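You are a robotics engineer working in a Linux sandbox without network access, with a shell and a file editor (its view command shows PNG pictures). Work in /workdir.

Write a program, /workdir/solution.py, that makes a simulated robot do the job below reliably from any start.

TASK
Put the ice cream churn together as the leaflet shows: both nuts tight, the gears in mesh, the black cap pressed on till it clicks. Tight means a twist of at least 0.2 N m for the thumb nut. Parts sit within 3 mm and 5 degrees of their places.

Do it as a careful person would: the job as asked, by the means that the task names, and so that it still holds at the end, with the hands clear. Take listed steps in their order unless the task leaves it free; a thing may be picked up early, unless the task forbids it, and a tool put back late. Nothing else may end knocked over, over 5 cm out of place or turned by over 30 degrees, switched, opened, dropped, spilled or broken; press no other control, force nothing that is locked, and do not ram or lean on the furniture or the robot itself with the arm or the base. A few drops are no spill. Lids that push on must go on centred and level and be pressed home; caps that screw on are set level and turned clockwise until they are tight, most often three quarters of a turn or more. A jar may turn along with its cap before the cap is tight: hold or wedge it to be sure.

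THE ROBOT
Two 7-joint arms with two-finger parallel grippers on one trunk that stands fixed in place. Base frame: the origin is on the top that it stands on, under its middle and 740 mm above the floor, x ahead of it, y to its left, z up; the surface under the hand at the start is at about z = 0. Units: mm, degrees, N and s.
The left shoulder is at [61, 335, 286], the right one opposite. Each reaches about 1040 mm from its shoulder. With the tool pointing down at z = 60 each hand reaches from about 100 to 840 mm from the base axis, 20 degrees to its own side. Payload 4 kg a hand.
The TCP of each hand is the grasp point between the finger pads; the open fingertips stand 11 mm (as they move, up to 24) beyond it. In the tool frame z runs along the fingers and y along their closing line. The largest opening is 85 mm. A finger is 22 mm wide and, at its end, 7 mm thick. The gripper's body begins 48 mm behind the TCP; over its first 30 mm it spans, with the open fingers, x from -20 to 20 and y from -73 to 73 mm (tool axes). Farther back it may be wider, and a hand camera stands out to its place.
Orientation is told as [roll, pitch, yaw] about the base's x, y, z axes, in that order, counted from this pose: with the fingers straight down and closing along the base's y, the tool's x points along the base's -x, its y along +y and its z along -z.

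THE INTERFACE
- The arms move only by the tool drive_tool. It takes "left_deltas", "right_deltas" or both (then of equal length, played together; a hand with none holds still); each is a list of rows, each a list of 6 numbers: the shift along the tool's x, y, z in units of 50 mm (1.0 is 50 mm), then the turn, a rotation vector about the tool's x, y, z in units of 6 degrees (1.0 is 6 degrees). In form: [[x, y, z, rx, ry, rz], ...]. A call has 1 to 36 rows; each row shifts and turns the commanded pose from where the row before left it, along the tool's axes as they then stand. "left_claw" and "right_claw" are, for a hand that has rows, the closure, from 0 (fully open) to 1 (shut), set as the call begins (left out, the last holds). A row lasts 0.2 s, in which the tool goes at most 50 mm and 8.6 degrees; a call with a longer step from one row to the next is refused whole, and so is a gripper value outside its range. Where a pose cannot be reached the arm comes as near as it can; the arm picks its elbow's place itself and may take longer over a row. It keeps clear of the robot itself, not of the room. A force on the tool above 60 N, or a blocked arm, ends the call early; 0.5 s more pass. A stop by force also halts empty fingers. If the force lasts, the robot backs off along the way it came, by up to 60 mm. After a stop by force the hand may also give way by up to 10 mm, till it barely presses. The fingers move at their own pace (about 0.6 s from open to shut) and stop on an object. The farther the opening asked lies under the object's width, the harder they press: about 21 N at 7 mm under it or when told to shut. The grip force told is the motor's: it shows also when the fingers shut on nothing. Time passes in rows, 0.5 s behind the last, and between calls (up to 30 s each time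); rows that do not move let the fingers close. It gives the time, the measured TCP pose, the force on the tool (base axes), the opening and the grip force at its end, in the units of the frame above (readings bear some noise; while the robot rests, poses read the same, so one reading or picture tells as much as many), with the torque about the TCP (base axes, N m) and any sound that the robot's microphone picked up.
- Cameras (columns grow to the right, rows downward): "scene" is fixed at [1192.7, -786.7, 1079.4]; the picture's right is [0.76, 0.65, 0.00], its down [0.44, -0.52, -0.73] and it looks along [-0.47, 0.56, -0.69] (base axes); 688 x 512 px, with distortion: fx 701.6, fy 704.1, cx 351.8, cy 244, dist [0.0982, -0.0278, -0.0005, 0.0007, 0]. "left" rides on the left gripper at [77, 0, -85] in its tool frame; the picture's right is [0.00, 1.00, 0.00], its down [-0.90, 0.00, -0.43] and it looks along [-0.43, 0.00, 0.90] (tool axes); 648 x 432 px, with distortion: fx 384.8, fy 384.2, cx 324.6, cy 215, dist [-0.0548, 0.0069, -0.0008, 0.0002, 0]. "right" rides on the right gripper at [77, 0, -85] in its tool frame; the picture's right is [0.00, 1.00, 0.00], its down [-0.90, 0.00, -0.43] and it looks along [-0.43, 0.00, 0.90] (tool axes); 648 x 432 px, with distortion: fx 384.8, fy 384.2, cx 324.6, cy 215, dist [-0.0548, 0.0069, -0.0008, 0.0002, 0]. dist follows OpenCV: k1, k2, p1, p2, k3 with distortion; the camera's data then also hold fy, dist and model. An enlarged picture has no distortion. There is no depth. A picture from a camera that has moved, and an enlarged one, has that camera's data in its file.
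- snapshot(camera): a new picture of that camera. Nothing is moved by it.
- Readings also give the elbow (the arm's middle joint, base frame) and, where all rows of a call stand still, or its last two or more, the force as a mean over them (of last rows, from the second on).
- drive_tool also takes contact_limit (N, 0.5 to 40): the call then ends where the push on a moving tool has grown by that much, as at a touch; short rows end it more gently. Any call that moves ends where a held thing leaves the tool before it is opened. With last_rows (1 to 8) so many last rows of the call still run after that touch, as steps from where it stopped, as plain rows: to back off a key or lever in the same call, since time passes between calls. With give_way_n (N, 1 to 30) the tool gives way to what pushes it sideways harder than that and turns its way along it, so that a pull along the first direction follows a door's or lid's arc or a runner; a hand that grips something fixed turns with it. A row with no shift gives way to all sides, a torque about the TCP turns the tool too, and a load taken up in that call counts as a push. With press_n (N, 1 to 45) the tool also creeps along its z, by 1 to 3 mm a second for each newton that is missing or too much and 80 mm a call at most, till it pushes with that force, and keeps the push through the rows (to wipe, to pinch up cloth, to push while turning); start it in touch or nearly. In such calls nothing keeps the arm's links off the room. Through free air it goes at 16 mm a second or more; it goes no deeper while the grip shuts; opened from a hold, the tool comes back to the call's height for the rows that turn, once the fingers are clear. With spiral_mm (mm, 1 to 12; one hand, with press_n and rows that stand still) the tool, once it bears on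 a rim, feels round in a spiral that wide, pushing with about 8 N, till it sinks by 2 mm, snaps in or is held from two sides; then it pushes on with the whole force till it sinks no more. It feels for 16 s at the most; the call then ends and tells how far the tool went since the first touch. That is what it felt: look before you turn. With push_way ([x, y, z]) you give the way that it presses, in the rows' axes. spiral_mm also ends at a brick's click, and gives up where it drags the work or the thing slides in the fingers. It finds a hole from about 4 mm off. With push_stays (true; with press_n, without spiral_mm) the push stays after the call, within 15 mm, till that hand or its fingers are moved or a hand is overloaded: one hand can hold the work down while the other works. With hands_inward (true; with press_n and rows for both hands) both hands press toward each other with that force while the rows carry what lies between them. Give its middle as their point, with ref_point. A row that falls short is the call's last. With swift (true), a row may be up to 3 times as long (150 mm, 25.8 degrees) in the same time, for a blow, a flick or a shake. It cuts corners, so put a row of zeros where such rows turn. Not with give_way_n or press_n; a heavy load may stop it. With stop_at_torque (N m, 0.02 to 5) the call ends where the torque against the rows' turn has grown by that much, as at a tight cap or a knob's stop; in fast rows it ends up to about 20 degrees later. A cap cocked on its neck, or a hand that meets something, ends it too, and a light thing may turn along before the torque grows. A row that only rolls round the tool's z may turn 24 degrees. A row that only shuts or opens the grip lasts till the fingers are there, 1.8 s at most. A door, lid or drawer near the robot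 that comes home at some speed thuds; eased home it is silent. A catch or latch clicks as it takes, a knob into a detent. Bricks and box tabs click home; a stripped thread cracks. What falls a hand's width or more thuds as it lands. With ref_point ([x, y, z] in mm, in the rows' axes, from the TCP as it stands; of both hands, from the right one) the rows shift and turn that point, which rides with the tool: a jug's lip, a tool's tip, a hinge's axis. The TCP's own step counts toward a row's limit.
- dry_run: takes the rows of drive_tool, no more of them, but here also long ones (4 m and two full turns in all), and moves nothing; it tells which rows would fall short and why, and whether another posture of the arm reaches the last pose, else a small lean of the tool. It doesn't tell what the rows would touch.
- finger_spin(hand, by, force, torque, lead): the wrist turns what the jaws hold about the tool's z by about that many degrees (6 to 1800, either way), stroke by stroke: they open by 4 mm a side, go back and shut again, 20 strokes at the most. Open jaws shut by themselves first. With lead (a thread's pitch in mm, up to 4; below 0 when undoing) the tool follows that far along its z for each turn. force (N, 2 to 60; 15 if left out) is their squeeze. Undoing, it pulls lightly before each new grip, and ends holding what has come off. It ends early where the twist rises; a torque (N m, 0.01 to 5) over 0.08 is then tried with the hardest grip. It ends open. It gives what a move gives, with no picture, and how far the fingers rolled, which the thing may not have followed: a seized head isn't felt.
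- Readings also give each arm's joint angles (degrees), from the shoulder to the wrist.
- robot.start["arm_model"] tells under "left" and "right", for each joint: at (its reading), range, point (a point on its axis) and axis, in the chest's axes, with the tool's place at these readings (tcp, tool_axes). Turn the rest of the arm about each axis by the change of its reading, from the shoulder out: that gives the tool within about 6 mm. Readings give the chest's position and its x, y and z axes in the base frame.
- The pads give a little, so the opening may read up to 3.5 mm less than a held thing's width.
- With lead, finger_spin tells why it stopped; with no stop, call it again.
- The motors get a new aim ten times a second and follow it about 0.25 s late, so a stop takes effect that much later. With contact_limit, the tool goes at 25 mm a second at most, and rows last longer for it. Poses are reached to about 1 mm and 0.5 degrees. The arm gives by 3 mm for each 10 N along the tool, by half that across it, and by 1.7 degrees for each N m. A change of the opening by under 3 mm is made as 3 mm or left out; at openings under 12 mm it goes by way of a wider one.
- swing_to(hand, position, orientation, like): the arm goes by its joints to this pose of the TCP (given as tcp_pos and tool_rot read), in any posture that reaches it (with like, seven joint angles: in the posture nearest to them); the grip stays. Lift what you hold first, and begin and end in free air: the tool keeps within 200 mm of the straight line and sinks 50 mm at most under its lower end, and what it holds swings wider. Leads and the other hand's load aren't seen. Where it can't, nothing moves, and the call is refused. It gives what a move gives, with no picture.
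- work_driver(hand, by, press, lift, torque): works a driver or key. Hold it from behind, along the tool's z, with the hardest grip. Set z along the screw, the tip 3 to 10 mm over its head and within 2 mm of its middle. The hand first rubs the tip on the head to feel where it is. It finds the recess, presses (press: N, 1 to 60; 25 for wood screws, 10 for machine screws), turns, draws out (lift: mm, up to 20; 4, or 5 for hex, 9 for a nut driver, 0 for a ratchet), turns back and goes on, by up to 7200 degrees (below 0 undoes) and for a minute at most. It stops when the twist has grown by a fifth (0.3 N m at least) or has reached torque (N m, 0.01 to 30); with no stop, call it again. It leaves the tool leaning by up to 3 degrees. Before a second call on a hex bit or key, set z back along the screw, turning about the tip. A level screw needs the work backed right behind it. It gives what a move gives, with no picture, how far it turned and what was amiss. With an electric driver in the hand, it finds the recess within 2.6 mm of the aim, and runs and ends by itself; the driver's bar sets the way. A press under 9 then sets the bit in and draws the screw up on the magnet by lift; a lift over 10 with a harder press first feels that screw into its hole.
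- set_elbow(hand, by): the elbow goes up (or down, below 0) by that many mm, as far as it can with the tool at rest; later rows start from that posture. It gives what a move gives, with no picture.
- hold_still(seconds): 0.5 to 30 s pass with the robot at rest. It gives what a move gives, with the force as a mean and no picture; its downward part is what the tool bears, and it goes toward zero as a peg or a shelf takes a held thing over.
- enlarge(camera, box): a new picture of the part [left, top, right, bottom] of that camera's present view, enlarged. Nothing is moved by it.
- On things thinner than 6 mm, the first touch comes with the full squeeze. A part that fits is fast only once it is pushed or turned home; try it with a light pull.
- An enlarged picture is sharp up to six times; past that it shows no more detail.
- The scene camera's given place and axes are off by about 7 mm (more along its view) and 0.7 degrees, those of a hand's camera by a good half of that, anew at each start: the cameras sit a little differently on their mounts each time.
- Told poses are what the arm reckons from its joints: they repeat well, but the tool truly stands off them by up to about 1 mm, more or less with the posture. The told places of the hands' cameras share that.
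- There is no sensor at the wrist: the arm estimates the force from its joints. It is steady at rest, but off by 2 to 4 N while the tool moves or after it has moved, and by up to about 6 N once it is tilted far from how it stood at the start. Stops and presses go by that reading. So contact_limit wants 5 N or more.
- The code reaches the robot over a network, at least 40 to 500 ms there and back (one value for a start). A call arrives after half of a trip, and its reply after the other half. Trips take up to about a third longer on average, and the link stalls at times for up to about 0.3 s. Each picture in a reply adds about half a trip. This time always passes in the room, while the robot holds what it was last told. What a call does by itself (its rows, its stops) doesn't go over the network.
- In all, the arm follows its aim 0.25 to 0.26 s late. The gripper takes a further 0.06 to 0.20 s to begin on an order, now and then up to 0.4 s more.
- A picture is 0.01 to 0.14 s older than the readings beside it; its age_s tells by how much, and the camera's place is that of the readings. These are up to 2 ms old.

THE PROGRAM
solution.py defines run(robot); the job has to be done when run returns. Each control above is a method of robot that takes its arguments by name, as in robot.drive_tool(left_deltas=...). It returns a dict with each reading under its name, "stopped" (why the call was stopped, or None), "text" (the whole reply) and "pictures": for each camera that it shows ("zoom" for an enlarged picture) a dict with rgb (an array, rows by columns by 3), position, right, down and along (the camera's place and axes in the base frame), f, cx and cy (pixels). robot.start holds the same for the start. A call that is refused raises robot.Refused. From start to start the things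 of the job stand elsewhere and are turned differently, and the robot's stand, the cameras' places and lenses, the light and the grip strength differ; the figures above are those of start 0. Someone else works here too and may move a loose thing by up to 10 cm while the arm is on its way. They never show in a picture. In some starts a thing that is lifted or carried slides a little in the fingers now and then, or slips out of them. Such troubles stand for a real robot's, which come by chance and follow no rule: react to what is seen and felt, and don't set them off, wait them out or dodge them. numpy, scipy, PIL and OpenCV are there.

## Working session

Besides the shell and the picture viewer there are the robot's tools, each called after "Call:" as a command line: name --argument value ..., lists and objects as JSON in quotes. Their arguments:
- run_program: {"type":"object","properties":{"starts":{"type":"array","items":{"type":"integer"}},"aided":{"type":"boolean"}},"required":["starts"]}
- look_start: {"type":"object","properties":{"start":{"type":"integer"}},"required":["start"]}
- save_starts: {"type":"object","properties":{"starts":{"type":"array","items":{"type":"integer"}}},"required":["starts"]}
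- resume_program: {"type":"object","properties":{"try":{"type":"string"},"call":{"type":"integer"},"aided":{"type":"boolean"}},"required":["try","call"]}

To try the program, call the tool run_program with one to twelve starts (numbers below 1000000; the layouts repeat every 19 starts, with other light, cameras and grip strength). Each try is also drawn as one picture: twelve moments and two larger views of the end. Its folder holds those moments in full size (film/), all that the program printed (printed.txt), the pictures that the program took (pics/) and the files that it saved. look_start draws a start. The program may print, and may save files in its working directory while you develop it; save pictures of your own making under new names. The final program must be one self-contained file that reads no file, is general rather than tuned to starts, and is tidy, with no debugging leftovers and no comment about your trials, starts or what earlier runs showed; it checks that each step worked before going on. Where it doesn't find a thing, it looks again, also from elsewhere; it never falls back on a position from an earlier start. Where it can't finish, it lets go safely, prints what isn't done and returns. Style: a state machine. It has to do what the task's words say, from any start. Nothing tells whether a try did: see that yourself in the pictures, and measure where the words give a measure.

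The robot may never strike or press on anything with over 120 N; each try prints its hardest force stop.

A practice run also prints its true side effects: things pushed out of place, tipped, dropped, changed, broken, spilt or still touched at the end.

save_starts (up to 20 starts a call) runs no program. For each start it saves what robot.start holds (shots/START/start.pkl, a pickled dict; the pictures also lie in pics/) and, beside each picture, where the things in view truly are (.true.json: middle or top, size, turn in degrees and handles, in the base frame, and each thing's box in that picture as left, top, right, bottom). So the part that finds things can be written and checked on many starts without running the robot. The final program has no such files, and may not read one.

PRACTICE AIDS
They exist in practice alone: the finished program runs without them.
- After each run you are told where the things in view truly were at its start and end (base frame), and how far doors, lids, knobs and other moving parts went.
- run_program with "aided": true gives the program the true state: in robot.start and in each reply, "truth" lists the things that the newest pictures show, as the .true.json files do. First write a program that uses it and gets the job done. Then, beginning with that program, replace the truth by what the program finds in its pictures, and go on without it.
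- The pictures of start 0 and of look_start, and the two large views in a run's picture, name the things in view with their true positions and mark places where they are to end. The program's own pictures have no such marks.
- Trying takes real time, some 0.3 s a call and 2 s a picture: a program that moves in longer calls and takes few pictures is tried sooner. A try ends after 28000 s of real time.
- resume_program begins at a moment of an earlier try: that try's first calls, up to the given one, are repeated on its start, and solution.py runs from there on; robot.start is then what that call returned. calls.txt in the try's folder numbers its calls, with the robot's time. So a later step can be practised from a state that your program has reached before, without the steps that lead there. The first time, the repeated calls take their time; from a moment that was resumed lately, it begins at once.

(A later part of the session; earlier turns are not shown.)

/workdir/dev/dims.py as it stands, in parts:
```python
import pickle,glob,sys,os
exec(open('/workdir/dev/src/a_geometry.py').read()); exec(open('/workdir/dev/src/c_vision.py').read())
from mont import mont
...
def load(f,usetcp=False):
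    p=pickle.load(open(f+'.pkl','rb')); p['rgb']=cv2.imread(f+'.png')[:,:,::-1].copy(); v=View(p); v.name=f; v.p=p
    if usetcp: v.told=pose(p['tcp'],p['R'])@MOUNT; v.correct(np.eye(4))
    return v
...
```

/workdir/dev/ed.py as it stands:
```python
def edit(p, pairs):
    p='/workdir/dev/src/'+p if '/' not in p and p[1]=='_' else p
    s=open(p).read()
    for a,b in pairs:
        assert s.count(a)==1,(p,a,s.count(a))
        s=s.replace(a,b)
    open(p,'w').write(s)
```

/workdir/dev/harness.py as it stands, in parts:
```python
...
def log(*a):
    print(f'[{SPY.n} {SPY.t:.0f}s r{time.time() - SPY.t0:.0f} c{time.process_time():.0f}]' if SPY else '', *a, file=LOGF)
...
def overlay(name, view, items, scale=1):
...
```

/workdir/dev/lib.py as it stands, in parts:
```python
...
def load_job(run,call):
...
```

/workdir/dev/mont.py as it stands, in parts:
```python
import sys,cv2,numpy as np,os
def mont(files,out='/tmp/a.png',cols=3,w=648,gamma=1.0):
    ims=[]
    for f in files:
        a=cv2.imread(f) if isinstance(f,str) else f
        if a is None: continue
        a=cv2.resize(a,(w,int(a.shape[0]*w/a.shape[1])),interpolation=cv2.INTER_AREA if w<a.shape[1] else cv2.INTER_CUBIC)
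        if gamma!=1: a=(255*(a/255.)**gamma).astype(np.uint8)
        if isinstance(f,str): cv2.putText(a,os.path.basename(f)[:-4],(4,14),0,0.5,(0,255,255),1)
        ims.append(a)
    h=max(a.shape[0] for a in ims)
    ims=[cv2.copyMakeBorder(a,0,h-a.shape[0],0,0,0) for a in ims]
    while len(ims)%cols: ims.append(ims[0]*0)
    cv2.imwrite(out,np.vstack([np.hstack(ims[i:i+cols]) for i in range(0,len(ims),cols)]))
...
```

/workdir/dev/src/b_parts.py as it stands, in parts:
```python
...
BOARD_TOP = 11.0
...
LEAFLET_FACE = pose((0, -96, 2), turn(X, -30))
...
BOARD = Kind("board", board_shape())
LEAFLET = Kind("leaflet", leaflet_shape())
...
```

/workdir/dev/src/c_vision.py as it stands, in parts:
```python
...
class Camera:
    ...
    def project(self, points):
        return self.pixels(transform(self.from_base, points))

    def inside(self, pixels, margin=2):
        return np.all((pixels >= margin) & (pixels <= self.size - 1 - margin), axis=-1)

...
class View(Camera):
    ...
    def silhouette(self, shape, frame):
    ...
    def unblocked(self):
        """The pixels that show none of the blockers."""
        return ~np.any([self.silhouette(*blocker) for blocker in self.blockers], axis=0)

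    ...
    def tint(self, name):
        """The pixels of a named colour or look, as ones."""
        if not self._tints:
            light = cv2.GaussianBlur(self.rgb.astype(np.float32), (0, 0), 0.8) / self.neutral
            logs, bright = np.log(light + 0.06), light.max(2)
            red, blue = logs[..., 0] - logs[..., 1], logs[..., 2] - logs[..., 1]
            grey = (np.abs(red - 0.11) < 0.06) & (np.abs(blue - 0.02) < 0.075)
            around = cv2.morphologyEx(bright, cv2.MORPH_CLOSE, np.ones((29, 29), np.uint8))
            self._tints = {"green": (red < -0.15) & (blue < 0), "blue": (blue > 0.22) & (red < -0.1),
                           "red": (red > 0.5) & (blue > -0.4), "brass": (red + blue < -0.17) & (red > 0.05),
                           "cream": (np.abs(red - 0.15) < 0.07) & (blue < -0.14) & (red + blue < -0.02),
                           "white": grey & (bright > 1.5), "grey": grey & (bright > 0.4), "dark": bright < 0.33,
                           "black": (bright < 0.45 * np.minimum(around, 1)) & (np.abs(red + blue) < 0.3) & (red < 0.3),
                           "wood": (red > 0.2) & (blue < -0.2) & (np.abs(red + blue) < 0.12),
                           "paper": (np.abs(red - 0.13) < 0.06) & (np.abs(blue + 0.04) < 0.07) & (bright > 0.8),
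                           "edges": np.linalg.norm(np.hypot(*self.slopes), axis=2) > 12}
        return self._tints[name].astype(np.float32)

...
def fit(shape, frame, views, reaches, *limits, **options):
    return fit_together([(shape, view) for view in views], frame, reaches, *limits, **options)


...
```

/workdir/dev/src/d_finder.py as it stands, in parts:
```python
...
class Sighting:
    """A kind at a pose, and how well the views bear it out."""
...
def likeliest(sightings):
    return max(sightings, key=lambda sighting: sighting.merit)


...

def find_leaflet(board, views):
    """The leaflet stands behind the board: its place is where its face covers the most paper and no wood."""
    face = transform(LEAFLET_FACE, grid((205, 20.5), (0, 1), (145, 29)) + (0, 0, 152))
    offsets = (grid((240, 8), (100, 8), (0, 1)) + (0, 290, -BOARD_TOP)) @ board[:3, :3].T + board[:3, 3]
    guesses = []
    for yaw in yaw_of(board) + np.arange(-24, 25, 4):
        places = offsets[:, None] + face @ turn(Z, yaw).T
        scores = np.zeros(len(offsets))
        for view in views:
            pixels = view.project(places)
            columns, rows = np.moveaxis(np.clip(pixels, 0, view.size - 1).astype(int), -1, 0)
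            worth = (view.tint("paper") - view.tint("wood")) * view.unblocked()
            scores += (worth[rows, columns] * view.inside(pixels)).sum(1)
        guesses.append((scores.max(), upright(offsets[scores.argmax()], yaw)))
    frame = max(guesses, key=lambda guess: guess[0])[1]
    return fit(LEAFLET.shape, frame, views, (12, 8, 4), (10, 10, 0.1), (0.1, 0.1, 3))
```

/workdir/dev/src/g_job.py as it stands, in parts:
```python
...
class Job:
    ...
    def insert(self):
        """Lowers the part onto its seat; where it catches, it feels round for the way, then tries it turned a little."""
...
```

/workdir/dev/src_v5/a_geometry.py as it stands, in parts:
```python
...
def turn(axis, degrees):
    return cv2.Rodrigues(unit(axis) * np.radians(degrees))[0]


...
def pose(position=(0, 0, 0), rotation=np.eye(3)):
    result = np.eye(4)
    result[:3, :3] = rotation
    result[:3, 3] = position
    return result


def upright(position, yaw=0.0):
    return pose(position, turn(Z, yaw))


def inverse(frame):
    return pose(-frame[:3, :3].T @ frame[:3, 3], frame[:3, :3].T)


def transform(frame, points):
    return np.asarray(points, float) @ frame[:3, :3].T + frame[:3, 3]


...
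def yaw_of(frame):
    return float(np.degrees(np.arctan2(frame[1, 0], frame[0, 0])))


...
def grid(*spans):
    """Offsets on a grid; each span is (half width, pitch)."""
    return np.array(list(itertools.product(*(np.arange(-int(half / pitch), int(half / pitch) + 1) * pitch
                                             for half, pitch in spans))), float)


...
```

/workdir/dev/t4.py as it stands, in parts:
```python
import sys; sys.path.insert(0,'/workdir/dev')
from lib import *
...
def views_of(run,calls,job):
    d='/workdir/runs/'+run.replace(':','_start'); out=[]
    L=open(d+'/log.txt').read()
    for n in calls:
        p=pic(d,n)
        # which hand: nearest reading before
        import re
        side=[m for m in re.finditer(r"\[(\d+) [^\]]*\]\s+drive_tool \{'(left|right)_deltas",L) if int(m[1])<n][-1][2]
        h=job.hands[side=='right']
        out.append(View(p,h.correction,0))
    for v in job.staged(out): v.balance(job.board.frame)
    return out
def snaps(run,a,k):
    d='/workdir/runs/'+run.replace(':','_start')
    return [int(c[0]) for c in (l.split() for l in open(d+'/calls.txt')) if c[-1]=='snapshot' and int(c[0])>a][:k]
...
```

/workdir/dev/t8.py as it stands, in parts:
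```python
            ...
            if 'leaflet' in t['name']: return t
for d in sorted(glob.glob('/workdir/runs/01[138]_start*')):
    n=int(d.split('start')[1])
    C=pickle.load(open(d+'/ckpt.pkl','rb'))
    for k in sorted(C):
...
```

```bash
cd /workdir/dev; cat mont.py; cat > t9.py <<'E'
import sys; sys.path.insert(0,'/workdir/dev')
from t4 import *
ims=[]
for run in sys.argv[1:]:
    d='/workdir/runs/'+run.replace(':','_start'); C=pickle.load(open(d+'/ckpt.pkl','rb'))
    k=min(k for k in C if C[k]['things'][2][0] is not None)
    job=load_job(run,k)
    V=views_of(run,snaps(run,4,6),job)
    for v in V:
        ims.append(cv2.resize(overlay(None,v,[(LEAFLET.shape,job.leaflet.frame)]),(324,216),interpolation=cv2.INTER_AREA))
cv2.imwrite('/tmp/a.png',np.vstack([np.hstack(ims[i:i+6]) for i in range(0,len(ims),6)]))
E
python3 t9.py 018:123 013:106 013:111 011:30 013:110
```

```text
import sys,cv2,numpy as np,os
def mont(files,out='/tmp/a.png',cols=3,w=648,gamma=1.0):
    ims=[]
    for f in files:
        a=cv2.imread(f) if isinstance(f,str) else f
        if a is None: continue
        a=cv2.resize(a,(w,int(a.shape[0]*w/a.shape[1])),interpolation=cv2.INTER_AREA if w<a.shape[1] else cv2.INTER_CUBIC)
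        if gamma!=1: a=(255*(a/255.)**gamma).astype(np.uint8)
        if isinstance(f,str): cv2.putText(a,os.path.basename(f)[:-4],(4,14),0,0.5,(0,255,255),1)
        ims.append(a)
    h=max(a.shape[0] for a in ims)
    ims=[cv2.copyMakeBorder(a,0,h-a.shape[0],0,0,0) for a in ims]
    while len(ims)%cols: ims.append(ims[0]*0)
    cv2.imwrite(out,np.vstack([np.hstack(ims[i:i+cols]) for i in range(0,len(ims),cols)]))
if __name__=='__main__':
    mont(sys.argv[3:],cols=int(sys.argv[1]),w=int(sys.argv[2]),gamma=float(os.environ.get('G',1)),out=os.environ.get('O','/tmp/a.png'))
loaded 42 recover
loaded 43 approach
loaded 53 approach
loaded 61 approach
loaded 49 approach
```

View /tmp/a.png

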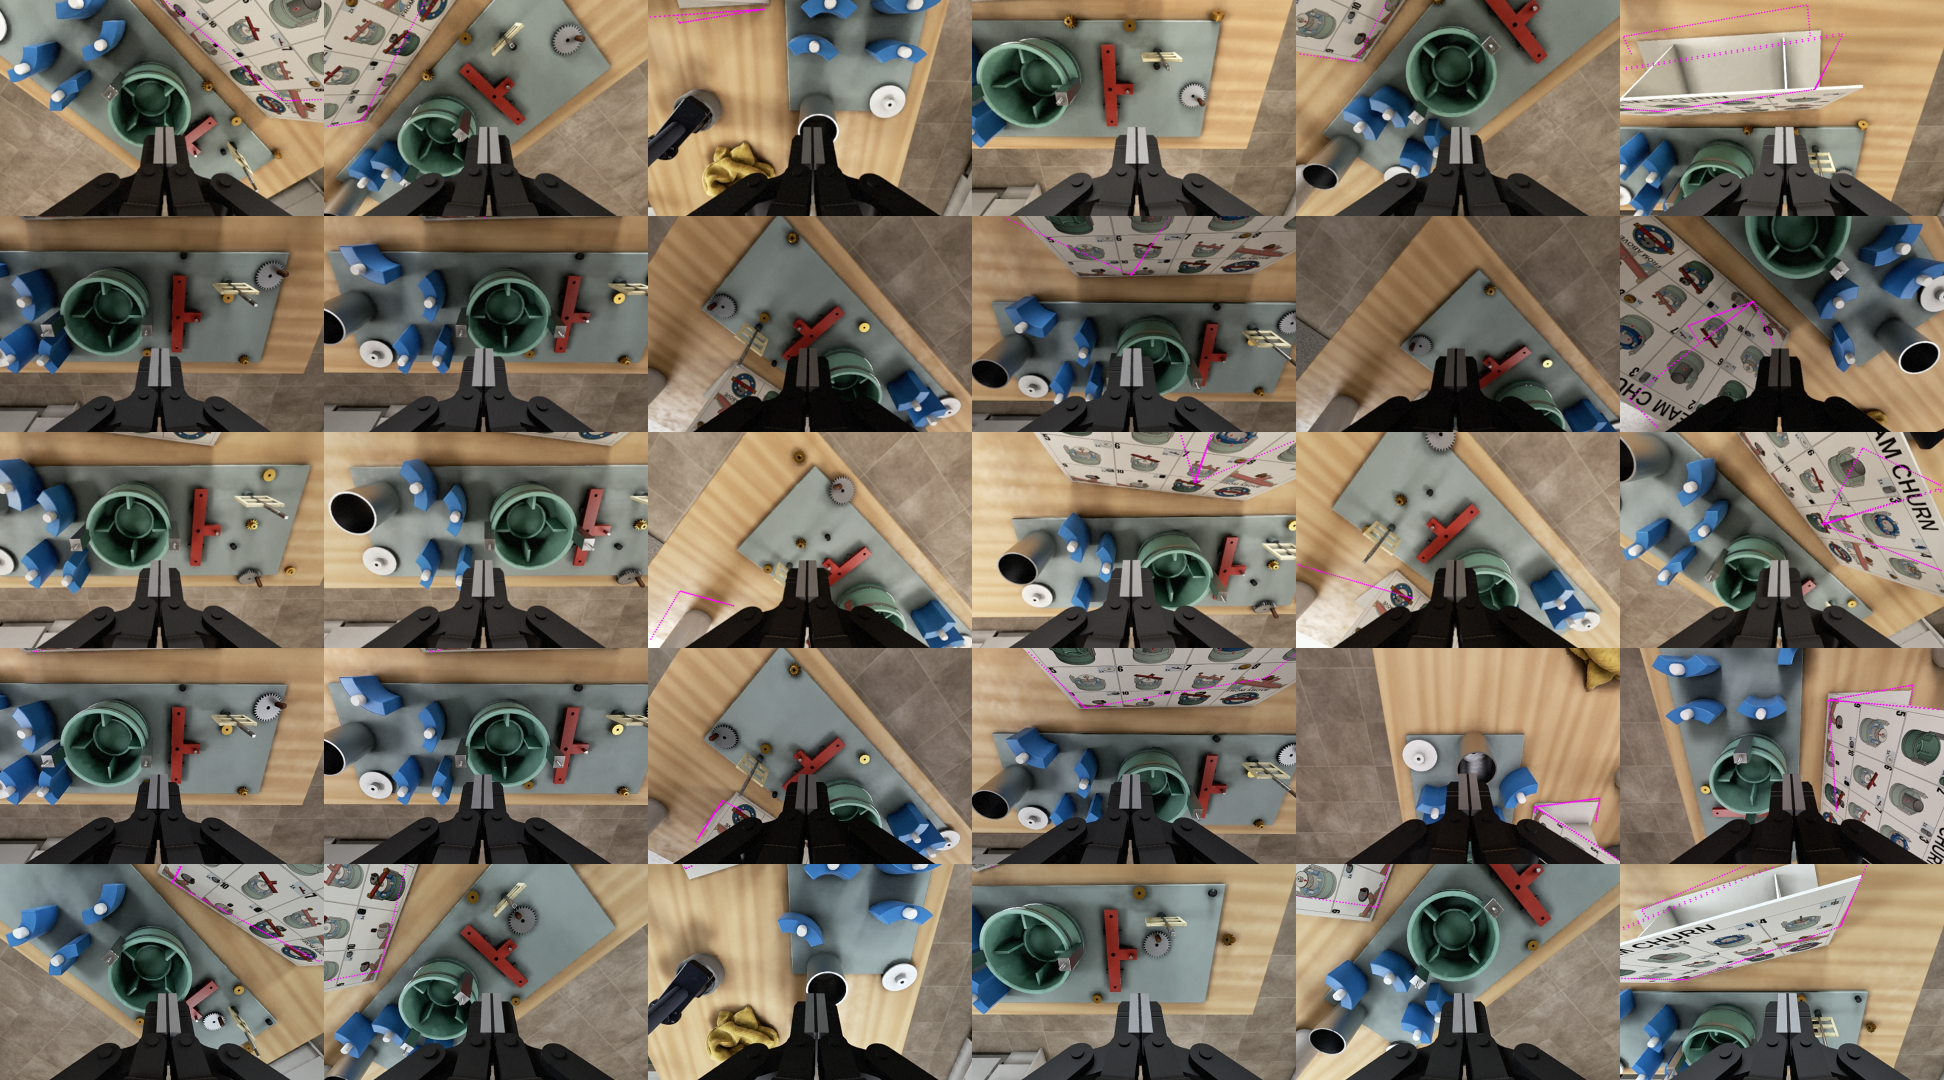

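```bash
cd /workdir/dev; ls /workdir/shots; python3 mont.py 4 480 $(for n in 0 2 3 6 9 11 13 14 15 16 17 18; do echo /workdir/shots/$n/pics/000_scene.png; done)
```

```text
0
1
10
11
12
13
14
15
16
17
18
2
3
4
5
6
7
8
9
```

View /tmp/a.png

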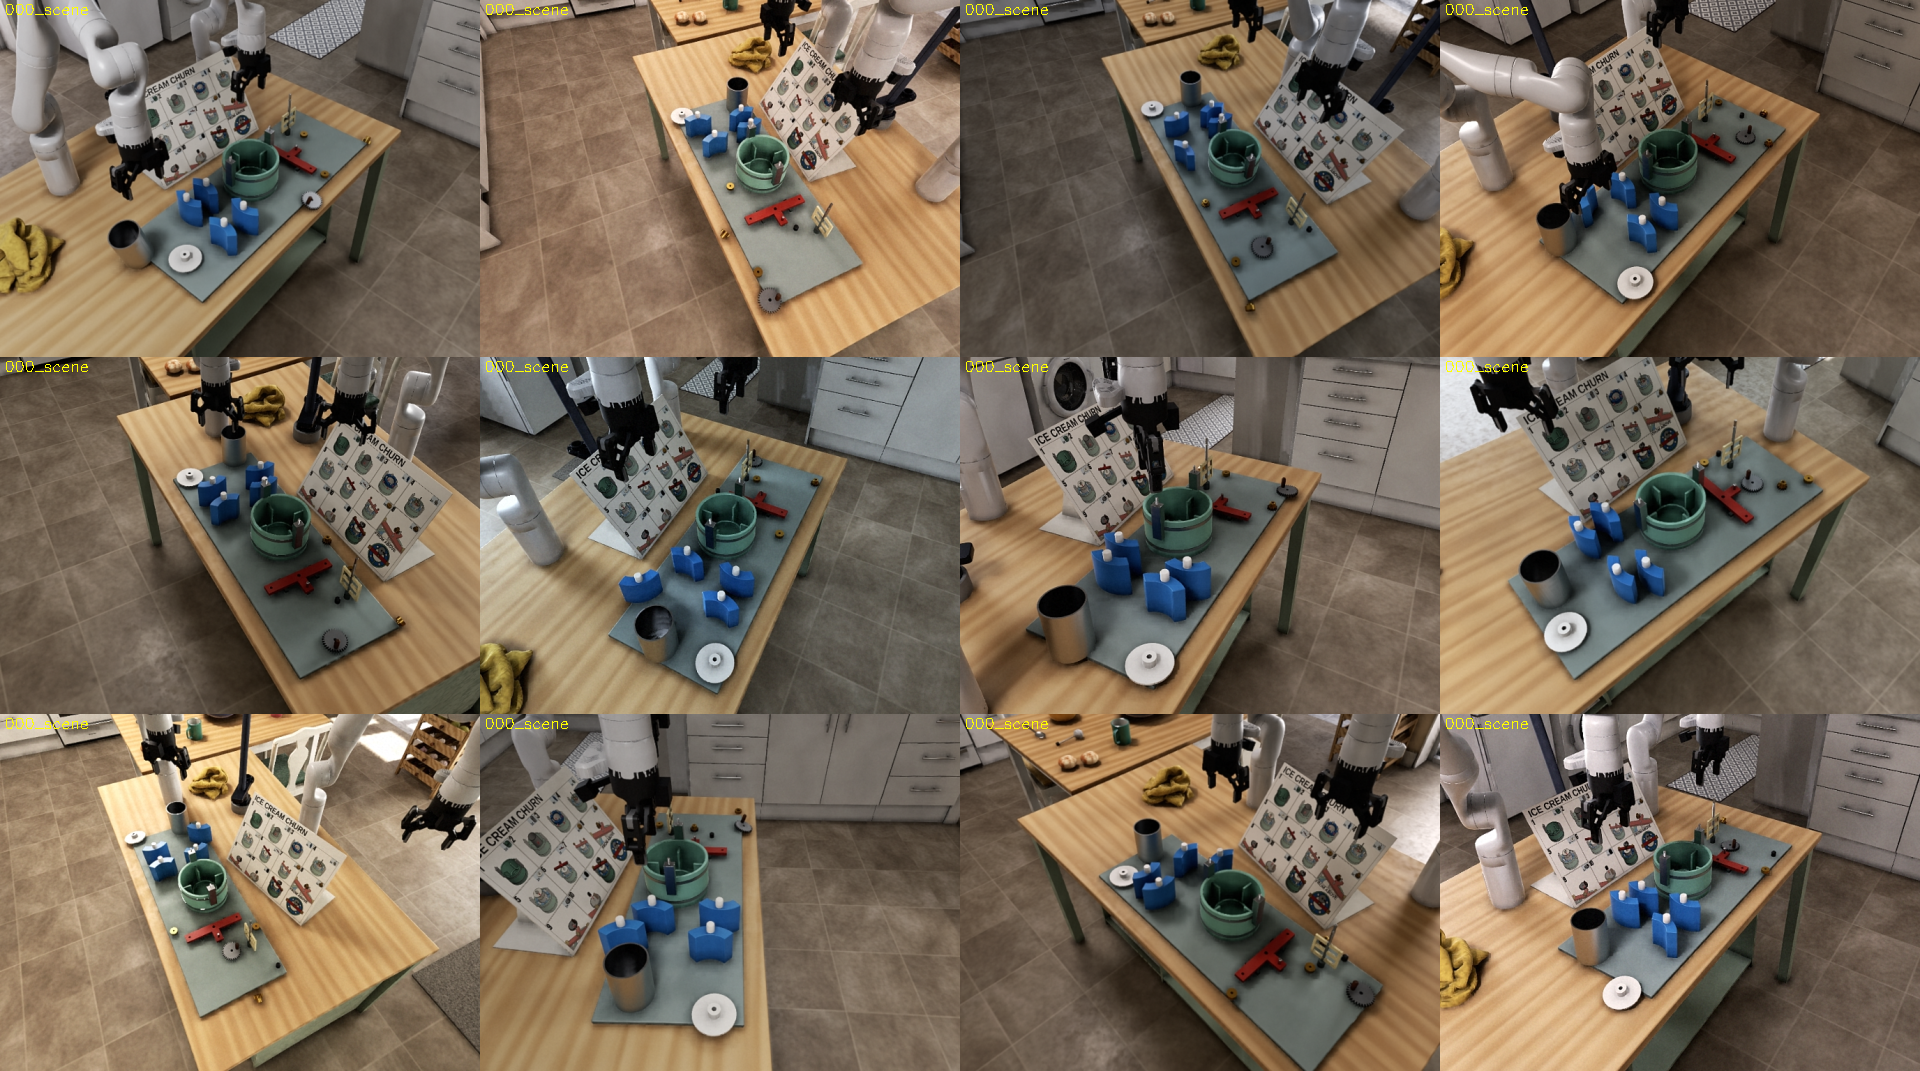

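```bash
cd /workdir/dev; cat > t9.py <<'E'
import sys; sys.path.insert(0,'/workdir/dev')
from t4 import *
TRUE={}
for n in range(19):
    for f in glob.glob(f'/workdir/shots/{n}/pics/*.true.json'):
        T=json.load(open(f)); T=T if isinstance(T,list) else T.get('things',T)
        for t in T:
            if 'leaflet' in t['name']: TRUE[n]=upright((*t['centre'][:2],0),t['yaw'])
TRUE.setdefault(15,upright((356.4,275.4,0),59.2))
def cases():
    for d in sorted(glob.glob('/workdir/runs/01[138]_start*')):
        run=os.path.basename(d).replace('_start',':'); n=int(run.split(':')[1])
        C=pickle.load(open(d+'/ckpt.pkl','rb'))
        k=min(k for k in C if C[k]['things'][2][0] is not None)
        job=load_job(run,k); job.leaflet.frame=None
        for p in job.parts: p.frame=None
        job.hand.load=None
        yield run,job,views_of(run,snaps(run,4,6),job),TRUE[n%19]
if __name__=='__main__':
  for run,job,V,T in cases():
    A=[];B=[];W=[]
    for v in V:
        light=cv2.GaussianBlur(v.rgb.astype(np.float32),(0,0),.8)/v.neutral; logs=np.log(light+.06)
        F=np.dstack([logs[...,0]-logs[...,1],logs[...,2]-logs[...,1],light.max(2)])
        m=v.silhouette(LEAFLET.shape,T)&v.unblocked()
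        if m.sum()>3000:
            f=F[m]; f=f[f[:,2]>np.percentile(f[:,2],50)]
            A.append(np.round(np.median(f,0),2).tolist()+[round(float(v.tint('paper')[m].mean()),2),round(float(v.tint('wood')[m].mean()),2)])
        w=F[v.tint('wood')>0]
        if len(w): W.append(np.median(w,0))
    print(run,'wood',np.round(np.median(W,0),2),np.array(A).round(2).tolist())
E
python3 t9.py | grep -v loaded | sed 's/0000000[0-9]*//g; s/999999[0-9]*//g' | cut -c1-220
```

```text
011:19 wood [ 0.31 -0.33  1.69] [[0.13, -0.08, 1.51, 0.47, 0.18], [0.11, -0.03, 1.59, 0.67, 0.08], [0.17, -0.08, 1.59, 0.43, 0.23], [0.14, -0.07, 1.86, 0.7, 0.03], [0.11, -0.03, 1.76, 0.66, 0.04], [0.11, -0.07, 2.06, 0.7
011:20 wood [ 0.29 -0.32  1.6 ] [[0.12, -0.04, 1.83, 0.69, 0.01], [0.08, -0.01, 1.71, 0.62, 0.05], [0.14, -0.07, 1.82, 0.66, 0.02], [0.11, -0.06, 0.98, 0.44, 0.13], [0.11, -0.06, 1.79, 0.76, 0.01]]
011:21 wood [ 0.31 -0.32  1.7 ] [[0.1, -0.05, 1.95, 0.68, 0.03], [0.14, -0.05, 2.22, 0.71, 0.03], [0.11, -0.03, 1.52, 0.65, 0.11], [0.06, -0.02, 2.13, 0.21, 0.03]]
011:22 wood [ 0.31 -0.34  1.78] [[0.12, -0.03, 1.64, 0.67, 0.06], [0.15, -0.05, 1.94, 0.73, 0.02], [0.2, -0.12, 2.17, 0.05, 0.03]]
011:26 wood [ 0.31 -0.33  1.68] [[0.13, -0.06, 1.74, 0.55, 0.07], [0.11, -0.03, 1.71, 0.72, 0.14], [0.18, -0.09, 1.85, 0.43, 0.11], [0.14, -0.04, 1.68, 0.71, 0.06], [0.2, -0.1, 2.33, 0.1, 0.04], [-0.03, -0.02, 2.36, 0.01
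011:27 wood [ 0.3  -0.31  1.64] [[0.13, -0.05, 1.65, 0.71, 0.03], [0.16, -0.09, 1.89, 0.58, 0.05], [0.12, -0.04, 1.65, 0.62, 0.06], [0.1, -0.03, 1.52, 0.79, 0.14], [0.08, -0.06, 1.89, 0.66, 0.02]]
011:30 wood [ 0.29 -0.36  1.73] [[0.1, -0.04, 1.41, 0.65, 0.16], [0.12, -0.11, 2.15, 0.4, 0.03], [0.05, -0.09, 1.9, 0.07, 0.04], [0.24, -0.11, 2.44, 0.01, 0.02]]
011:31 wood [ 0.26 -0.31  1.85] [[0.11, -0.04, 1.85, 0.67, 0.04], [0.13, -0.06, 1.96, 0.67, 0.04], [0.08, -0.02, 1.51, 0.58, 0.07], [0.07, -0.04, 1.97, 0.39, 0.02], [0.16, -0.04, 2.33, 0.77, 0.02]]
011:32 wood [ 0.32 -0.37  1.88] [[0.2, -0.11, 2.29, 0.05, 0.02], [0.1, -0.06, 1.98, 0.71, 0.02], [0.04, -0.06, 2.21, 0.03, 0.02], [0.16, -0.13, 2.6, 0.03, 0.06]]
011:33 wood [ 0.28 -0.32  1.56] [[0.04, -0.02, 1.72, 0.03, 0.01], [0.1, -0.02, 1.76, 0.78, 0.02], [0.14, -0.04, 1.82, 0.72, 0.03], [0.1, -0.02, 1.82, 0.72, 0.0], [0.27, -0.08, 2.22, 0.01, 0.01]]
011:34 wood [ 0.32 -0.38  1.92] [[0.18, -0.12, 2.52, 0.15, 0.04], [0.04, -0.06, 1.88, 0.06, 0.02], [0.02, -0.11, 2.09, 0.0, 0.0], [0.17, -0.14, 2.92, 0.08, 0.05]]
011:36 wood [ 0.3  -0.33  1.62] [[0.13, -0.04, 1.78, 0.57, 0.09], [0.11, 0.0, 1.67, 0.66, 0.06], [0.14, -0.06, 1.81, 0.56, 0.1], [0.1, 0.0, 1.97, 0.74, 0.01]]
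013:100 wood [ 0.27 -0.33  1.6 ] [[0.09, -0.05, 1.85, 0.71, 0.03], [0.08, -0.01, 1.58, 0.63, 0.04], [0.09, -0.06, 2.05, 0.68, 0.02]]
013:101 wood [ 0.26 -0.33  1.87] [[0.1, -0.08, 2.07, 0.74, 0.01], [0.1, -0.03, 1.44, 0.71, 0.04], [0.06, -0.02, 1.57, 0.08, 0.02], [0.14, -0.07, 2.54, 0.77, 0.02]]
013:102 wood [ 0.31 -0.35  1.58] [[0.1, -0.07, 1.83, 0.61, 0.04], [0.12, -0.03, 1.58, 0.72, 0.1], [0.16, -0.09, 2.0, 0.54, 0.07], [0.14, -0.04, 1.62, 0.72, 0.06], [0.18, -0.11, 2.35, 0.41, 0.05], [0.0, -0.04, 2.34, 0.01,
013:103 wood [ 0.27 -0.31  1.62] [[0.1, -0.05, 1.7, 0.69, 0.04], [0.15, -0.09, 1.95, 0.54, 0.07], [0.09, -0.02, 1.58, 0.61, 0.07], [0.1, -0.01, 1.38, 0.79, 0.13], [0.07, -0.03, 1.86, 0.58, 0.02]]
013:104 wood [ 0.26 -0.34  1.55] [[0.16, -0.08, 2.14, 0.69, 0.03], [0.05, -0.01, 1.58, 0.1, 0.02], [0.01, -0.03, 1.76, 0.02, 0.01], [0.15, -0.16, 2.49, 0.0, 0.06]]
013:105 wood [ 0.29 -0.32  1.7 ] [[0.1, -0.05, 1.49, 0.6, 0.06], [0.13, -0.08, 1.67, 0.54, 0.11], [0.11, -0.08, 2.09, 0.71, 0.02], [0.1, -0.01, 1.58, 0.64, 0.05], [0.09, -0.03, 2.06, 0.71, 0.01]]
013:106 wood [ 0.34 -0.38  1.8 ] [[0.18, -0.13, 1.32, 0.12, 0.4], [0.14, -0.06, 1.6, 0.64, 0.09], [0.19, -0.12, 2.32, 0.24, 0.04], [0.25, -0.2, 2.77, 0.0, 0.5]]
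013:107 wood [ 0.31 -0.34  1.65] [[0.12, -0.05, 1.81, 0.65, 0.05], [0.17, -0.06, 1.98, 0.63, 0.06], [0.1, -0.03, 1.68, 0.6, 0.1], [0.1, -0.04, 2.03, 0.73, 0.03]]
013:108 wood [ 0.34 -0.36  1.91] [[0.2, -0.08, 2.49, 0.11, 0.02], [0.09, -0.03, 1.9, 0.71, 0.02], [0.04, -0.03, 2.11, 0.04, 0.04], [0.23, -0.1, 2.89, 0.01, 0.06]]
013:109 wood [ 0.34 -0.37  1.83] [[0.04, -0.03, 1.93, 0.03, 0.03], [0.1, -0.04, 1.92, 0.68, 0.09], [0.15, -0.06, 2.09, 0.72, 0.02], [0.16, -0.05, 2.06, 0.6, 0.06], [0.31, -0.15, 2.68, 0.0, 0.04]]
013:110 wood [ 0.26 -0.36  1.76] [[0.17, -0.09, 2.25, 0.62, 0.04], [0.05, -0.04, 1.87, 0.09, 0.02], [0.02, -0.08, 2.08, 0.01, 0.0], [0.13, -0.14, 2.5, 0.03, 0.05]]
013:111 wood [ 0.26 -0.34  1.44] [[0.08, -0.04, 1.55, 0.47, 0.07], [0.11, -0.08, 1.62, 0.59, 0.1], [0.03, -0.04, 1.78, 0.04, 0.01], [0.08, -0.0, 1.49, 0.59, 0.04], [0.19, -0.05, 2.38, 0.27, 0.03]]
018:112 wood [ 0.3  -0.33  1.58] [[0.12, -0.06, 1.91, 0.57, 0.07], [0.1, -0.01, 1.64, 0.71, 0.04], [0.14, -0.08, 1.89, 0.56, 0.07], [0.12, -0.06, 1.95, 0.71, 0.02], [-0.11, -0.1, 2.38, 0.0, 0.0]]
018:113 wood [ 0.25 -0.29  1.72] [[0.13, -0.06, 2.0, 0.69, 0.02], [0.08, -0.01, 1.37, 0.74, 0.09], [0.09, -0.01, 1.41, 0.71, 0.03], [0.25, -0.08, 2.56, 0.01, 0.01]]
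018:114 wood [ 0.27 -0.31  1.5 ] [[0.12, -0.05, 1.38, 0.54, 0.08], [0.13, -0.06, 1.46, 0.54, 0.09], [0.11, -0.03, 1.62, 0.71, 0.01], [0.1, -0.01, 1.58, 0.66, 0.03], [0.11, -0.04, 1.79, 0.77, 0.01]]
018:115 wood [ 0.33 -0.35  1.67] [[0.13, -0.09, 1.98, 0.61, 0.05], [0.1, -0.04, 1.74, 0.67, 0.04], [0.17, -0.1, 2.13, 0.48, 0.05], [0.12, -0.04, 1.54, 0.64, 0.14], [0.15, -0.07, 2.1, 0.78, 0.02]]
018:116 wood [ 0.26 -0.31  1.38] [[0.09, -0.04, 1.55, 0.7, 0.01], [0.11, -0.06, 1.69, 0.72, 0.01], [0.09, -0.04, 1.25, 0.66, 0.09], [0.05, -0.04, 1.7, 0.03, 0.03]]
018:117 wood [ 0.3  -0.33  1.66] [[0.12, -0.03, 1.52, 0.67, 0.05], [0.14, -0.03, 1.84, 0.72, 0.01], [0.21, -0.12, 2.01, 0.04, 0.03]]
018:118 wood [ 0.3  -0.35  1.71] [[0.12, -0.06, 1.62, 0.57, 0.09], [0.14, -0.07, 1.63, 0.53, 0.1], [0.11, -0.02, 1.72, 0.65, 0.09], [0.11, -0.05, 1.92, 0.77, 0.07], [0.15, -0.07, 2.05, 0.7, 0.05], [0.13, -0.04, 2.07, 0.8
018:119 wood [ 0.28 -0.32  1.58] [[0.11, -0.04, 1.61, 0.67, 0.04], [0.1, -0.05, 1.87, 0.75, 0.01], [0.12, -0.04, 1.6, 0.71, 0.07], [0.21, -0.14, 1.96, 0.04, 0.02]]
018:120 wood [ 0.28 -0.3   1.91] [[0.14, -0.09, 1.93, 0.71, 0.02], [0.12, -0.02, 1.5, 0.63, 0.03], [0.09, -0.01, 1.84, 0.7, 0.01], [0.26, -0.14, 2.27, 0.01, 0.03]]
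018:121 wood [ 0.25 -0.31  1.38] [[0.08, -0.04, 1.65, 0.58, 0.04], [0.09, -0.01, 1.37, 0.68, 0.12], [0.14, -0.06, 1.86, 0.61, 0.07], [0.1, -0.01, 1.39, 0.65, 0.08], [0.16, -0.07, 1.93, 0.71, 0.04], [-0.03, -0.0, 1.87, 0.
018:122 wood [ 0.3  -0.34  1.55] [[0.11, -0.05, 1.8, 0.68, 0.06], [0.16, -0.07, 2.03, 0.65, 0.08], [0.1, -0.03, 1.57, 0.6, 0.17], [0.12, -0.07, 0.91, 0.42, 0.18], [0.1, -0.04, 2.02, 0.72, 0.03]]
018:123 wood [ 0.3  -0.35  1.8 ] [[0.18, -0.07, 2.54, 0.47, 0.03], [0.06, -0.02, 1.86, 0.16, 0.02], [-0.02, -0.03, 2.07, 0.01, 0.0], [0.18, -0.15, 2.95, 0.06, 0.09]]
```

```bash
cd /workdir/dev; cp -r src src_v6; python3 - <<'E'
from ed import edit
edit('c_vision.py',[('''"paper": (np.abs(red - 0.13) < 0.06) & (np.abs(blue + 0.04) < 0.07) & (bright > 0.8),''','''"paper": (red - blue < 0.45) & (red > -0.05) & (bright > 1.25),'''),
('''"wood": (red > 0.2) & (blue < -0.2) & (np.abs(red + blue) < 0.12),''','''"wood": (red - blue > 0.5) & (np.abs(red + blue) < 0.15) & (bright > 0.8),''')])
s=open('src/d_finder.py').read()
i=s.index('def find_leaflet')
s=s[:i]+'''def find_leaflet(board, views):
    """The leaflet stands behind the board. It is sought where its face covers paper and no wood; its edges decide."""
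    face = transform(LEAFLET_FACE, grid((205, 20.5), (0, 1), (145, 29)) + (0, 0, 152))
    offsets = (grid((240, 8), (100, 8), (0, 1)) + (0, 290, -BOARD_TOP)) @ board[:3, :3].T + board[:3, 3]
    worths = [(view.tint("paper") * ~view.silhouette(BOARD.shape, board) - 2 * view.tint("wood")) * view.unblocked() for view in views]
    guesses = []
    for yaw in yaw_of(board) + np.arange(-24, 25, 4):
        places = offsets[:, None] + face @ turn(Z, yaw).T
        scores = np.zeros(len(offsets))
        for view, worth in zip(views, worths):
            pixels = view.project(places)
            columns, rows = np.moveaxis(np.clip(pixels, 0, view.size - 1).astype(int), -1, 0)
            scores += (worth[rows, columns] * view.inside(pixels)).sum(1)
        guesses.append((scores.max(), upright(offsets[scores.argmax()], yaw)))
    starts = [frame @ pose((x, 0, 0)) for _, frame in sorted(guesses, key=lambda guess: -guess[0])[:4] for x in (-16, 0, 16)]
    frames = [fit(LEAFLET.shape, frame, views, (12, 8, 4, 2), (10, 10, 0.1), (0.1, 0.1, 3)) for frame in starts]
    return likeliest(Sighting(LEAFLET, frame, views, 1.5) for frame in frames)
'''
open('src/d_finder.py','w').write(s)
E
cat > t10.py <<'E'
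from t9 import *
for run,job,V,T in cases():
    t=time.time(); s=find_leaflet(job.board.frame,V); d=inverse(T)@s.frame
    tr=Sighting(LEAFLET,fit(LEAFLET.shape,T,V,(4,2),(3,3,.1),(.1,.1,1)),V,1.5)
    print(run,'err',np.round(d[:2,3]),round(yaw_of(d),1),'match %.2f len %.0f'%(s.match,s.length),'truth match %.2f len %.0f'%(tr.match,tr.length),'%.1fs'%(time.time()-t))
E
python3 t10.py | grep -v loaded
```

```text
011:19 err [2. 2.] -0.3 match 0.74 len 2825 truth match 0.75 len 2852 4.1s
011:20 err [ 1. -3.] -0.2 match 0.72 len 3070 truth match 0.60 len 2501 3.9s
011:21 err [-1. -1.] 0.3 match 0.66 len 3266 truth match 0.67 len 3284 4.0s
011:22 err [-1.  1.] 0.8 match 0.69 len 1667 truth match 0.70 len 1676 3.6s
011:26 err [-0. -0.] -0.4 match 0.78 len 3689 truth match 0.77 len 3640 3.9s
011:27 err [ 5. -2.] 0.4 match 0.53 len 2209 truth match 0.56 len 2234 3.8s
011:30 err [ 1. -1.] 0.4 match 0.68 len 2960 truth match 0.67 len 2950 3.8s
011:31 err [-0. -1.] 0.3 match 0.74 len 3574 truth match 0.69 len 3334 4.0s
011:32 err [-0. -1.] 0.0 match 0.76 len 3174 truth match 0.72 len 3032 3.8s
011:33 err [-1. -2.] -0.0 match 0.74 len 2075 truth match 0.73 len 2042 3.8s
011:34 err [-0. -0.] -0.0 match 0.68 len 2346 truth match 0.67 len 2331 3.7s
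011:36 err [-1.  1.] 0.2 match 0.74 len 2398 truth match 0.74 len 2380 3.8s
013:100 err [-9.  0.] -0.7 match 0.66 len 1496 truth match 0.82 len 1401 3.6s
013:101 err [-1.  1.] -0.2 match 0.75 len 2363 truth match 0.78 len 2478 3.9s
013:102 err [ 0. -1.] -0.5 match 0.74 len 3437 truth match 0.75 len 3462 4.1s
013:103 err [-2. -1.] 0.5 match 0.69 len 2579 truth match 0.64 len 2346 3.9s
013:104 err [ 1. -0.] 0.2 match 0.76 len 3318 truth match 0.74 len 3206 4.0s
013:105 err [2. 1.] -0.8 match 0.69 len 2498 truth match 0.77 len 2781 3.9s
013:106 err [-2. 10.] 0.6 match 0.51 len 1165 truth match 0.69 len 1959 3.7s
013:107 err [-0.  0.] 0.4 match 0.77 len 3574 truth match 0.72 len 3312 4.0s
013:108 err [ 1. -0.] -0.2 match 0.74 len 3181 truth match 0.70 len 3024 3.7s
013:109 err [-1.  0.] -0.3 match 0.72 len 2074 truth match 0.72 len 2073 4.0s
013:110 err [-1. -0.] 0.3 match 0.75 len 2687 truth match 0.75 len 2676 3.7s
013:111 err [ 1. -2.] 0.6 match 0.70 len 2168 truth match 0.69 len 2144 3.8s
018:112 err [-0. -1.] 0.1 match 0.87 len 3014 truth match 0.88 len 3036 3.9s
018:113 err [-1. -1.] 0.4 match 0.78 len 2734 truth match 0.76 len 2692 3.9s
018:114 err [ 1. -0.] -0.2 match 0.79 len 2927 truth match 0.79 len 2918 4.6s
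018:115 err [ 0. -1.] -0.3 match 0.64 len 2727 truth match 0.63 len 2689 4.0s
018:116 err [ 0. -2.] 0.3 match 0.65 len 3138 truth match 0.62 len 2996 4.1s
018:117 err [-2. -1.] 1.0 match 0.60 len 1692 truth match 0.56 len 1502 3.9s
018:118 err [1. 0.] 0.5 match 0.65 len 3344 truth match 0.66 len 3441 4.2s
018:119 err [-0. -2.] 0.2 match 0.62 len 1743 truth match 0.58 len 1637 3.7s
018:120 err [ 1. -2.] 0.1 match 0.84 len 1936 truth match 0.80 len 1838 3.7s
018:121 err [ 0. -1.] -0.4 match 0.74 len 3479 truth match 0.72 len 3408 4.1s
018:122 err [-1.  0.] 0.5 match 0.76 len 2675 truth match 0.76 len 2666 3.9s
018:123 err [-1.  0.] 0.2 match 0.72 len 3292 truth match 0.72 len 3287 3.9s
```

```bash
cd /workdir/dev; grep -n "TROUBLE" /workdir/runs/018_start116/log.txt | cut -c1-200; python3 - <<'E'
import re
L=open('/workdir/runs/018_start116/log.txt').read()
n=int(re.search(r'\[(\d+) [^\]]*\] TROUBLE insert',L)[1]); print(n)
import os; os.system(f'python3 lv.py 018:116 {n-32} {n+30} a | cut -c1-250')
E
```

```text
62:[54 147s r398 c62] TROUBLE approach the canister has been moved
218:[172 475s r1122 c106] TROUBLE insert the freezer block stays 94 mm above its seat
230:[181 486s r1169 c112] TROUBLE align the freezer block can't be put in as it is held
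140 361s {n6} [505.6 87.2 166.9] [1.0 -1.0 -45.3] [-2.0 1.3 -1.5] 27.2 
140 361s STATE verify block
141 361s TRACK 043 block match 0.50 len 102 (505.3 89.3 21.9 yaw 135.7 tilt 0.0) d=[-0.39 -1.05 1.04] r=[-0.04 0.01 1.08]
141 361s STATE choose block
141 361s STATE approach plan right block final from (675.3 -220.0 13.3 yaw -106.0 tilt 0.2) lean 0 grip [-4. 0. 113.92] goal (592.6 2.0 20.9 yaw -45.5 tilt 0.0)
142 366s {n14 claw 0.54} [677.1 -216.1 199.1] [0.1 -0.3 -106.2] [-2.0 -0.2 0.4] 40.0 
144 368s {n2} [676.9 -216.1 172.8] [0.2 -0.3 -105.7] [-2.0 0.8 -1.2] 40.0 
145 368s TRACK 046 block match 0.58 len 320 (674.2 -217.6 13.0 yaw -105.6 tilt 0.5) d=[-1.05 2.39 -0.33] r=[-0.28 -0.02 0.4]
145 368s STATE grasp block
146 372s {n13 contact_limit: 6.0} [676.4 -213.4 127.0] [0.2 -0.3 -105.7] [-2.8 0.5 -0.7] 40.0 
147 373s {n1 claw 1.0} [676.3 -213.3 128.1] [0.3 -0.2 -105.7] [-2.6 -0.1 -0.2] 18.0 
148 375s {n6} [675.9 -213.9 162.4] [0.2 -0.3 -105.7] [-1.6 0.5 -3.8] 18.0 
148 375s STATE carry block
149 375s HELD 047 block match 0.54 len 288 tool axes d=[-1.13 -0.3 0.97] r=[0.13 -0.37 -0.06] hold [-5.13 -0.3 114.89]
150 380s {n19} [590.5 5.1 266.0] [0.1 0.3 -45.6] [-1.0 -0.8 -1.0] 18.0 
150 380s STATE align block
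151 382s {n6} [616.1 -19.2 304.9] [0.0 0.3 -45.6] [-2.1 0.8 -2.6] 18.0 
153 384s {n8} [565.0 28.9 272.1] [0.1 0.3 -45.6] [-1.1 0.2 -2.9] 18.0 
155 386s {n5} [590.9 4.2 266.7] [0.0 0.4 -45.1] [-3.1 0.7 -1.9] 18.0 
156 386s HELD 048 block match 0.55 len 290 tool axes d=[-20.44 1.26 0.55] r=[-0.39 -11.43 -1.96] hold [-25.57 0.95 115.43]
156 386s TRACK 049 pail match 0.74 len 2330 (549.3 46.2 11.0 yaw 89.5 tilt 0.1) d=[0.11 0.04 0.18] r=[0.04 -0.07 -0.02]
156 386s STATE insert block
157 392s {n5} [592.4 3.0 260.5] [-0.2 11.4 -47.4] [-1.2 0.8 -2.5] 18.0 
158 394s {n28 contact_limit: 6.0} [593.1 3.0 234.0] [-0.3 11.6 -47.4] [-0.9 0.1 -3.2] 17.6 TOUCH 
159 394s HELD 050 block match 0.35 len 150 tool axes d=[-0.83 1.88 -0.67] r=[-0.32 0.08 -5.25] hold [-26.4 2.83 114.76]
160 397s {n2} [592.6 2.9 237.0] [-0.3 11.5 -47.3] [0.9 0.1 -4.2] 17.6 
161 398s {n24 contact_limit: 6.0} [592.6 4.2 235.0] [-1.8 11.6 -51.3] [-1.0 -0.1 -3.9] 17.6 TOUCH 
162 415s {n5 press_n: 8.0  spiral_mm: 3.0} [593.7 2.5 232.9] [-1.2 11.8 -53.5] [3.1 3.9 3.4] 17.6 {the right tool went since the first touch: [1.6 -1.9 -2.0]}
163 416s {n2} [593.3 0.8 233.1] [-1.1 11.5 -53.3] [2.3 1.9 0.2] 17.6 
164 418s {n24 contact_limit: 6.0} [591.7 4.0 233.4] [-1.8 11.6 -54.1] [0.0 1.2 -1.7] 18.0 TOUCH 
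165 435s {n5 press_n: 8.0  spiral_mm: 3.0} [591.3 7.5 231.2] [-2.8 12.9 -53.0] [-4.8 1.6 6.0] 18.0 {the right tool went since the first touch: [-0.6 2.9 -2.3]}
166 436s {n2} [591.7 6.8 231.8] [-3.0 12.9 -53.1] [-4.3 2.5 3.7] 18.0 
167 437s {n24 contact_limit: 6.0} [592.1 2.7 232.0] [-2.1 11.2 -50.2] [-3.1 0.9 0.1] 17.6 TOUCH 
168 454s {n5 press_n: 8.0  spiral_mm: 3.0} [590.6 3.6 230.6] [-1.9 11.0 -50.7] [-2.7 -0.7 6.3] 17.6 {the right tool went since the first touch: [-1.6 0.9 -1.3]}
169 455s {n2} [590.4 3.5 230.6] [-1.9 10.8 -49.8] [-3.0 -1.2 3.3] 17.6 
170 457s {n23 contact_limit: 6.0} [593.0 5.1 231.2] [-1.8 11.9 -55.0] [-1.7 -0.9 -0.8] 17.6 TOUCH 
171 474s {n5 press_n: 8.0  spiral_mm: 3.0} [593.1 5.8 230.3] [-1.6 11.6 -59.4] [-2.3 -1.2 7.3] 18.0 {the right tool went since the first touch: [-0.1 0.8 -0.9]}
172 475s {n2} [593.3 5.8 230.4] [-1.7 11.6 -59.4] [-2.0 -0.7 3.0] 18.0 
172 475s TROUBLE insert the block stays 94 mm above its seat
172 475s STATE recover block
173 477s {n7} [592.4 6.0 263.3] [-2.0 11.8 -59.4] [-2.5 0.1 -1.5] 18.0 
173 477s STATE carry block
174 477s HELD 051 block match 0.30 len 127 tool axes d=[2.51 3.74 0.83] r=[0.45 2.43 -11.75] hold [-23.89 6.58 115.59]
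175 480s {n2} [592.5 7.5 271.3] [-3.1 8.4 -64.7] [-0.8 1.1 -0.4] 18.0 
175 480s STATE align block
176 482s {n7} [542.0 57.0 275.3] [-3.6 8.6 -64.9] [-1.5 1.9 -3.6] 18.0 
178 485s {n9} [567.3 31.6 274.2] [-3.6 8.6 -64.9] [-2.0 0.2 -1.2] 18.0 
180 486s {n5} [591.5 7.0 269.4] [-3.6 8.6 -64.4] [-2.2 -0.7 -3.2] 18.0 
181 486s HELD 052 block match 0.44 len 152 tool axes d=[-19.83 0.2 -11.44] r=[-0.26 -14.97 -1.02] hold [-43.72 6.78 104.15]
181 486s TRACK 053 pail match 0.74 len 2426 (548.9 45.1 10.8 yaw 87.9 tilt 0.1) d=[-0.3 -1.08 -0.22] r=[0.11 -0.06 -1.59]
181 486s TROUBLE align the block cant be put in as it is held
181 486s STATE recover block
181 486s STATE put_back block
181 486s STATE carry block
182 486s HELD 054 block match 0.44 len 156 tool axes d=[-0.06 -0.77 0.24] r=[0.53 0.04 -0.06] hold [-43.78 6.01 104.4]
183 495s {n15} [675.7 -219.5 162.6] [-3.4 23.0 -126.8] [-1.0 -0.8 0.0] 18.0 
183 495s STATE set_down block
184 495s HELD 055 block match 0.69 len 240 tool axes d=[-0.47 -3.53 0.59] r=[2.54 -0.04 -0.59] hold [-44.25 2.48 104.99]
185 498s {n11 contact_limit: 6.0} [675.1 -218.4 126.2] [-1.1 23.0 -127.6] [-0.7 0.1 0.9] 18.0 
186 499s {n1 claw 0.69} [674.8 -218.3 125.0] [-1.1 23.0 -127.6] [-0.7 0.1 1.2] 27.2 
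187 501s {n6} [667.8 -228.9 154.8] [-1.1 23.0 -127.6] [-1.5 0.9 0.9] 27.2 
188 503s {n8 claw 0.0} [606.4 -181.8 279.7] [19.3 6.3 -96.4] [-0.2 0.9 0.1] 84.8 
190 506s {n12 claw 0.0} [684.6 -318.5 275.7] [4.0 19.4 -156.6] [-1.5 0.4 0.8] 84.8 
191 506s RECOG 056_191_recog_block [675.68 -211.86 63.42] match 0.58 len 571 merit 327 (674.7 -216.6 11.7 yaw -105.5 tilt 0.2)
191 506s STATE choose block
191 506s TRUTH [(block [655.0 -105.0 64.0] -90.0 0) (block [677.0 -213.0 64.0] -106.0 0) (block [511.0 83.0 74.0] 134.0 0) (block [509.0 3.0 74.0] -134.0 0)]
191 506s STATE approach plan right block final from (674.7 -216.6 11.7 yaw -105.5 tilt 0.2) lean 0 grip [-4. 0. 113.92] goal (591.2 -0.3 20.8 yaw -47.1 tilt 0.0)
192 513s {n19 claw 0.54} [677.0 -223.1 180.5] [-1.9 0.0 86.4] [-3.0 0.9 0.1] 40.0 
194 515s {n5} [676.1 -214.0 170.4] [-0.3 0.0 74.4] [-1.6 0.6 0.3] 40.0 
195 515s TRACK 057 block match 0.65 len 324 (674.7 -217.0 11.2 yaw -105.7 tilt 0.4) d=[0.02 -0.4 -0.52] r=[-0.27 -0.04 -0.24]
195 515s STATE grasp block
196 519s {n13 contact_limit: 6.0} [675.7 -213.1 125.7] [-0.2 0.0 74.5] [-1.7 1.8 1.2] 40.0 
197 520s {n1 claw 1.0} [675.8 -213.2 125.9] [-0.2 0.0 74.1] [-1.5 1.6 0.5] 18.0 
198 522s {n6} [675.9 -213.5 161.0] [-0.3 0.0 74.1] [-1.9 0.4 -1.3] 18.0 
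198 522s STATE carry block
199 522s HELD 058 block match 0.69 len 299 tool axes d=[0.75 0.1 0.57] r=[-0.05 0.2 0.03] hold [4.75 0.1 114.48]
200 527s {n18} [588.6 2.4 265.7] [-0.2 -0.3 133.0] [-0.3 0.4 -1.7] 18.0 
200 527s STATE align block
201 529s {n7} [539.1 51.7 270.6] [-0.2 -0.4 133.0] [-0.8 -0.3 -2.4] 18.0 
172
```

```bash
cd /workdir/runs/018_start116; python3 /workdir/dev/mont.py 3 648 ov_047* ov_048* ov_050* ov_052* ov_054* ov_055*
```

```text
(no output)
```

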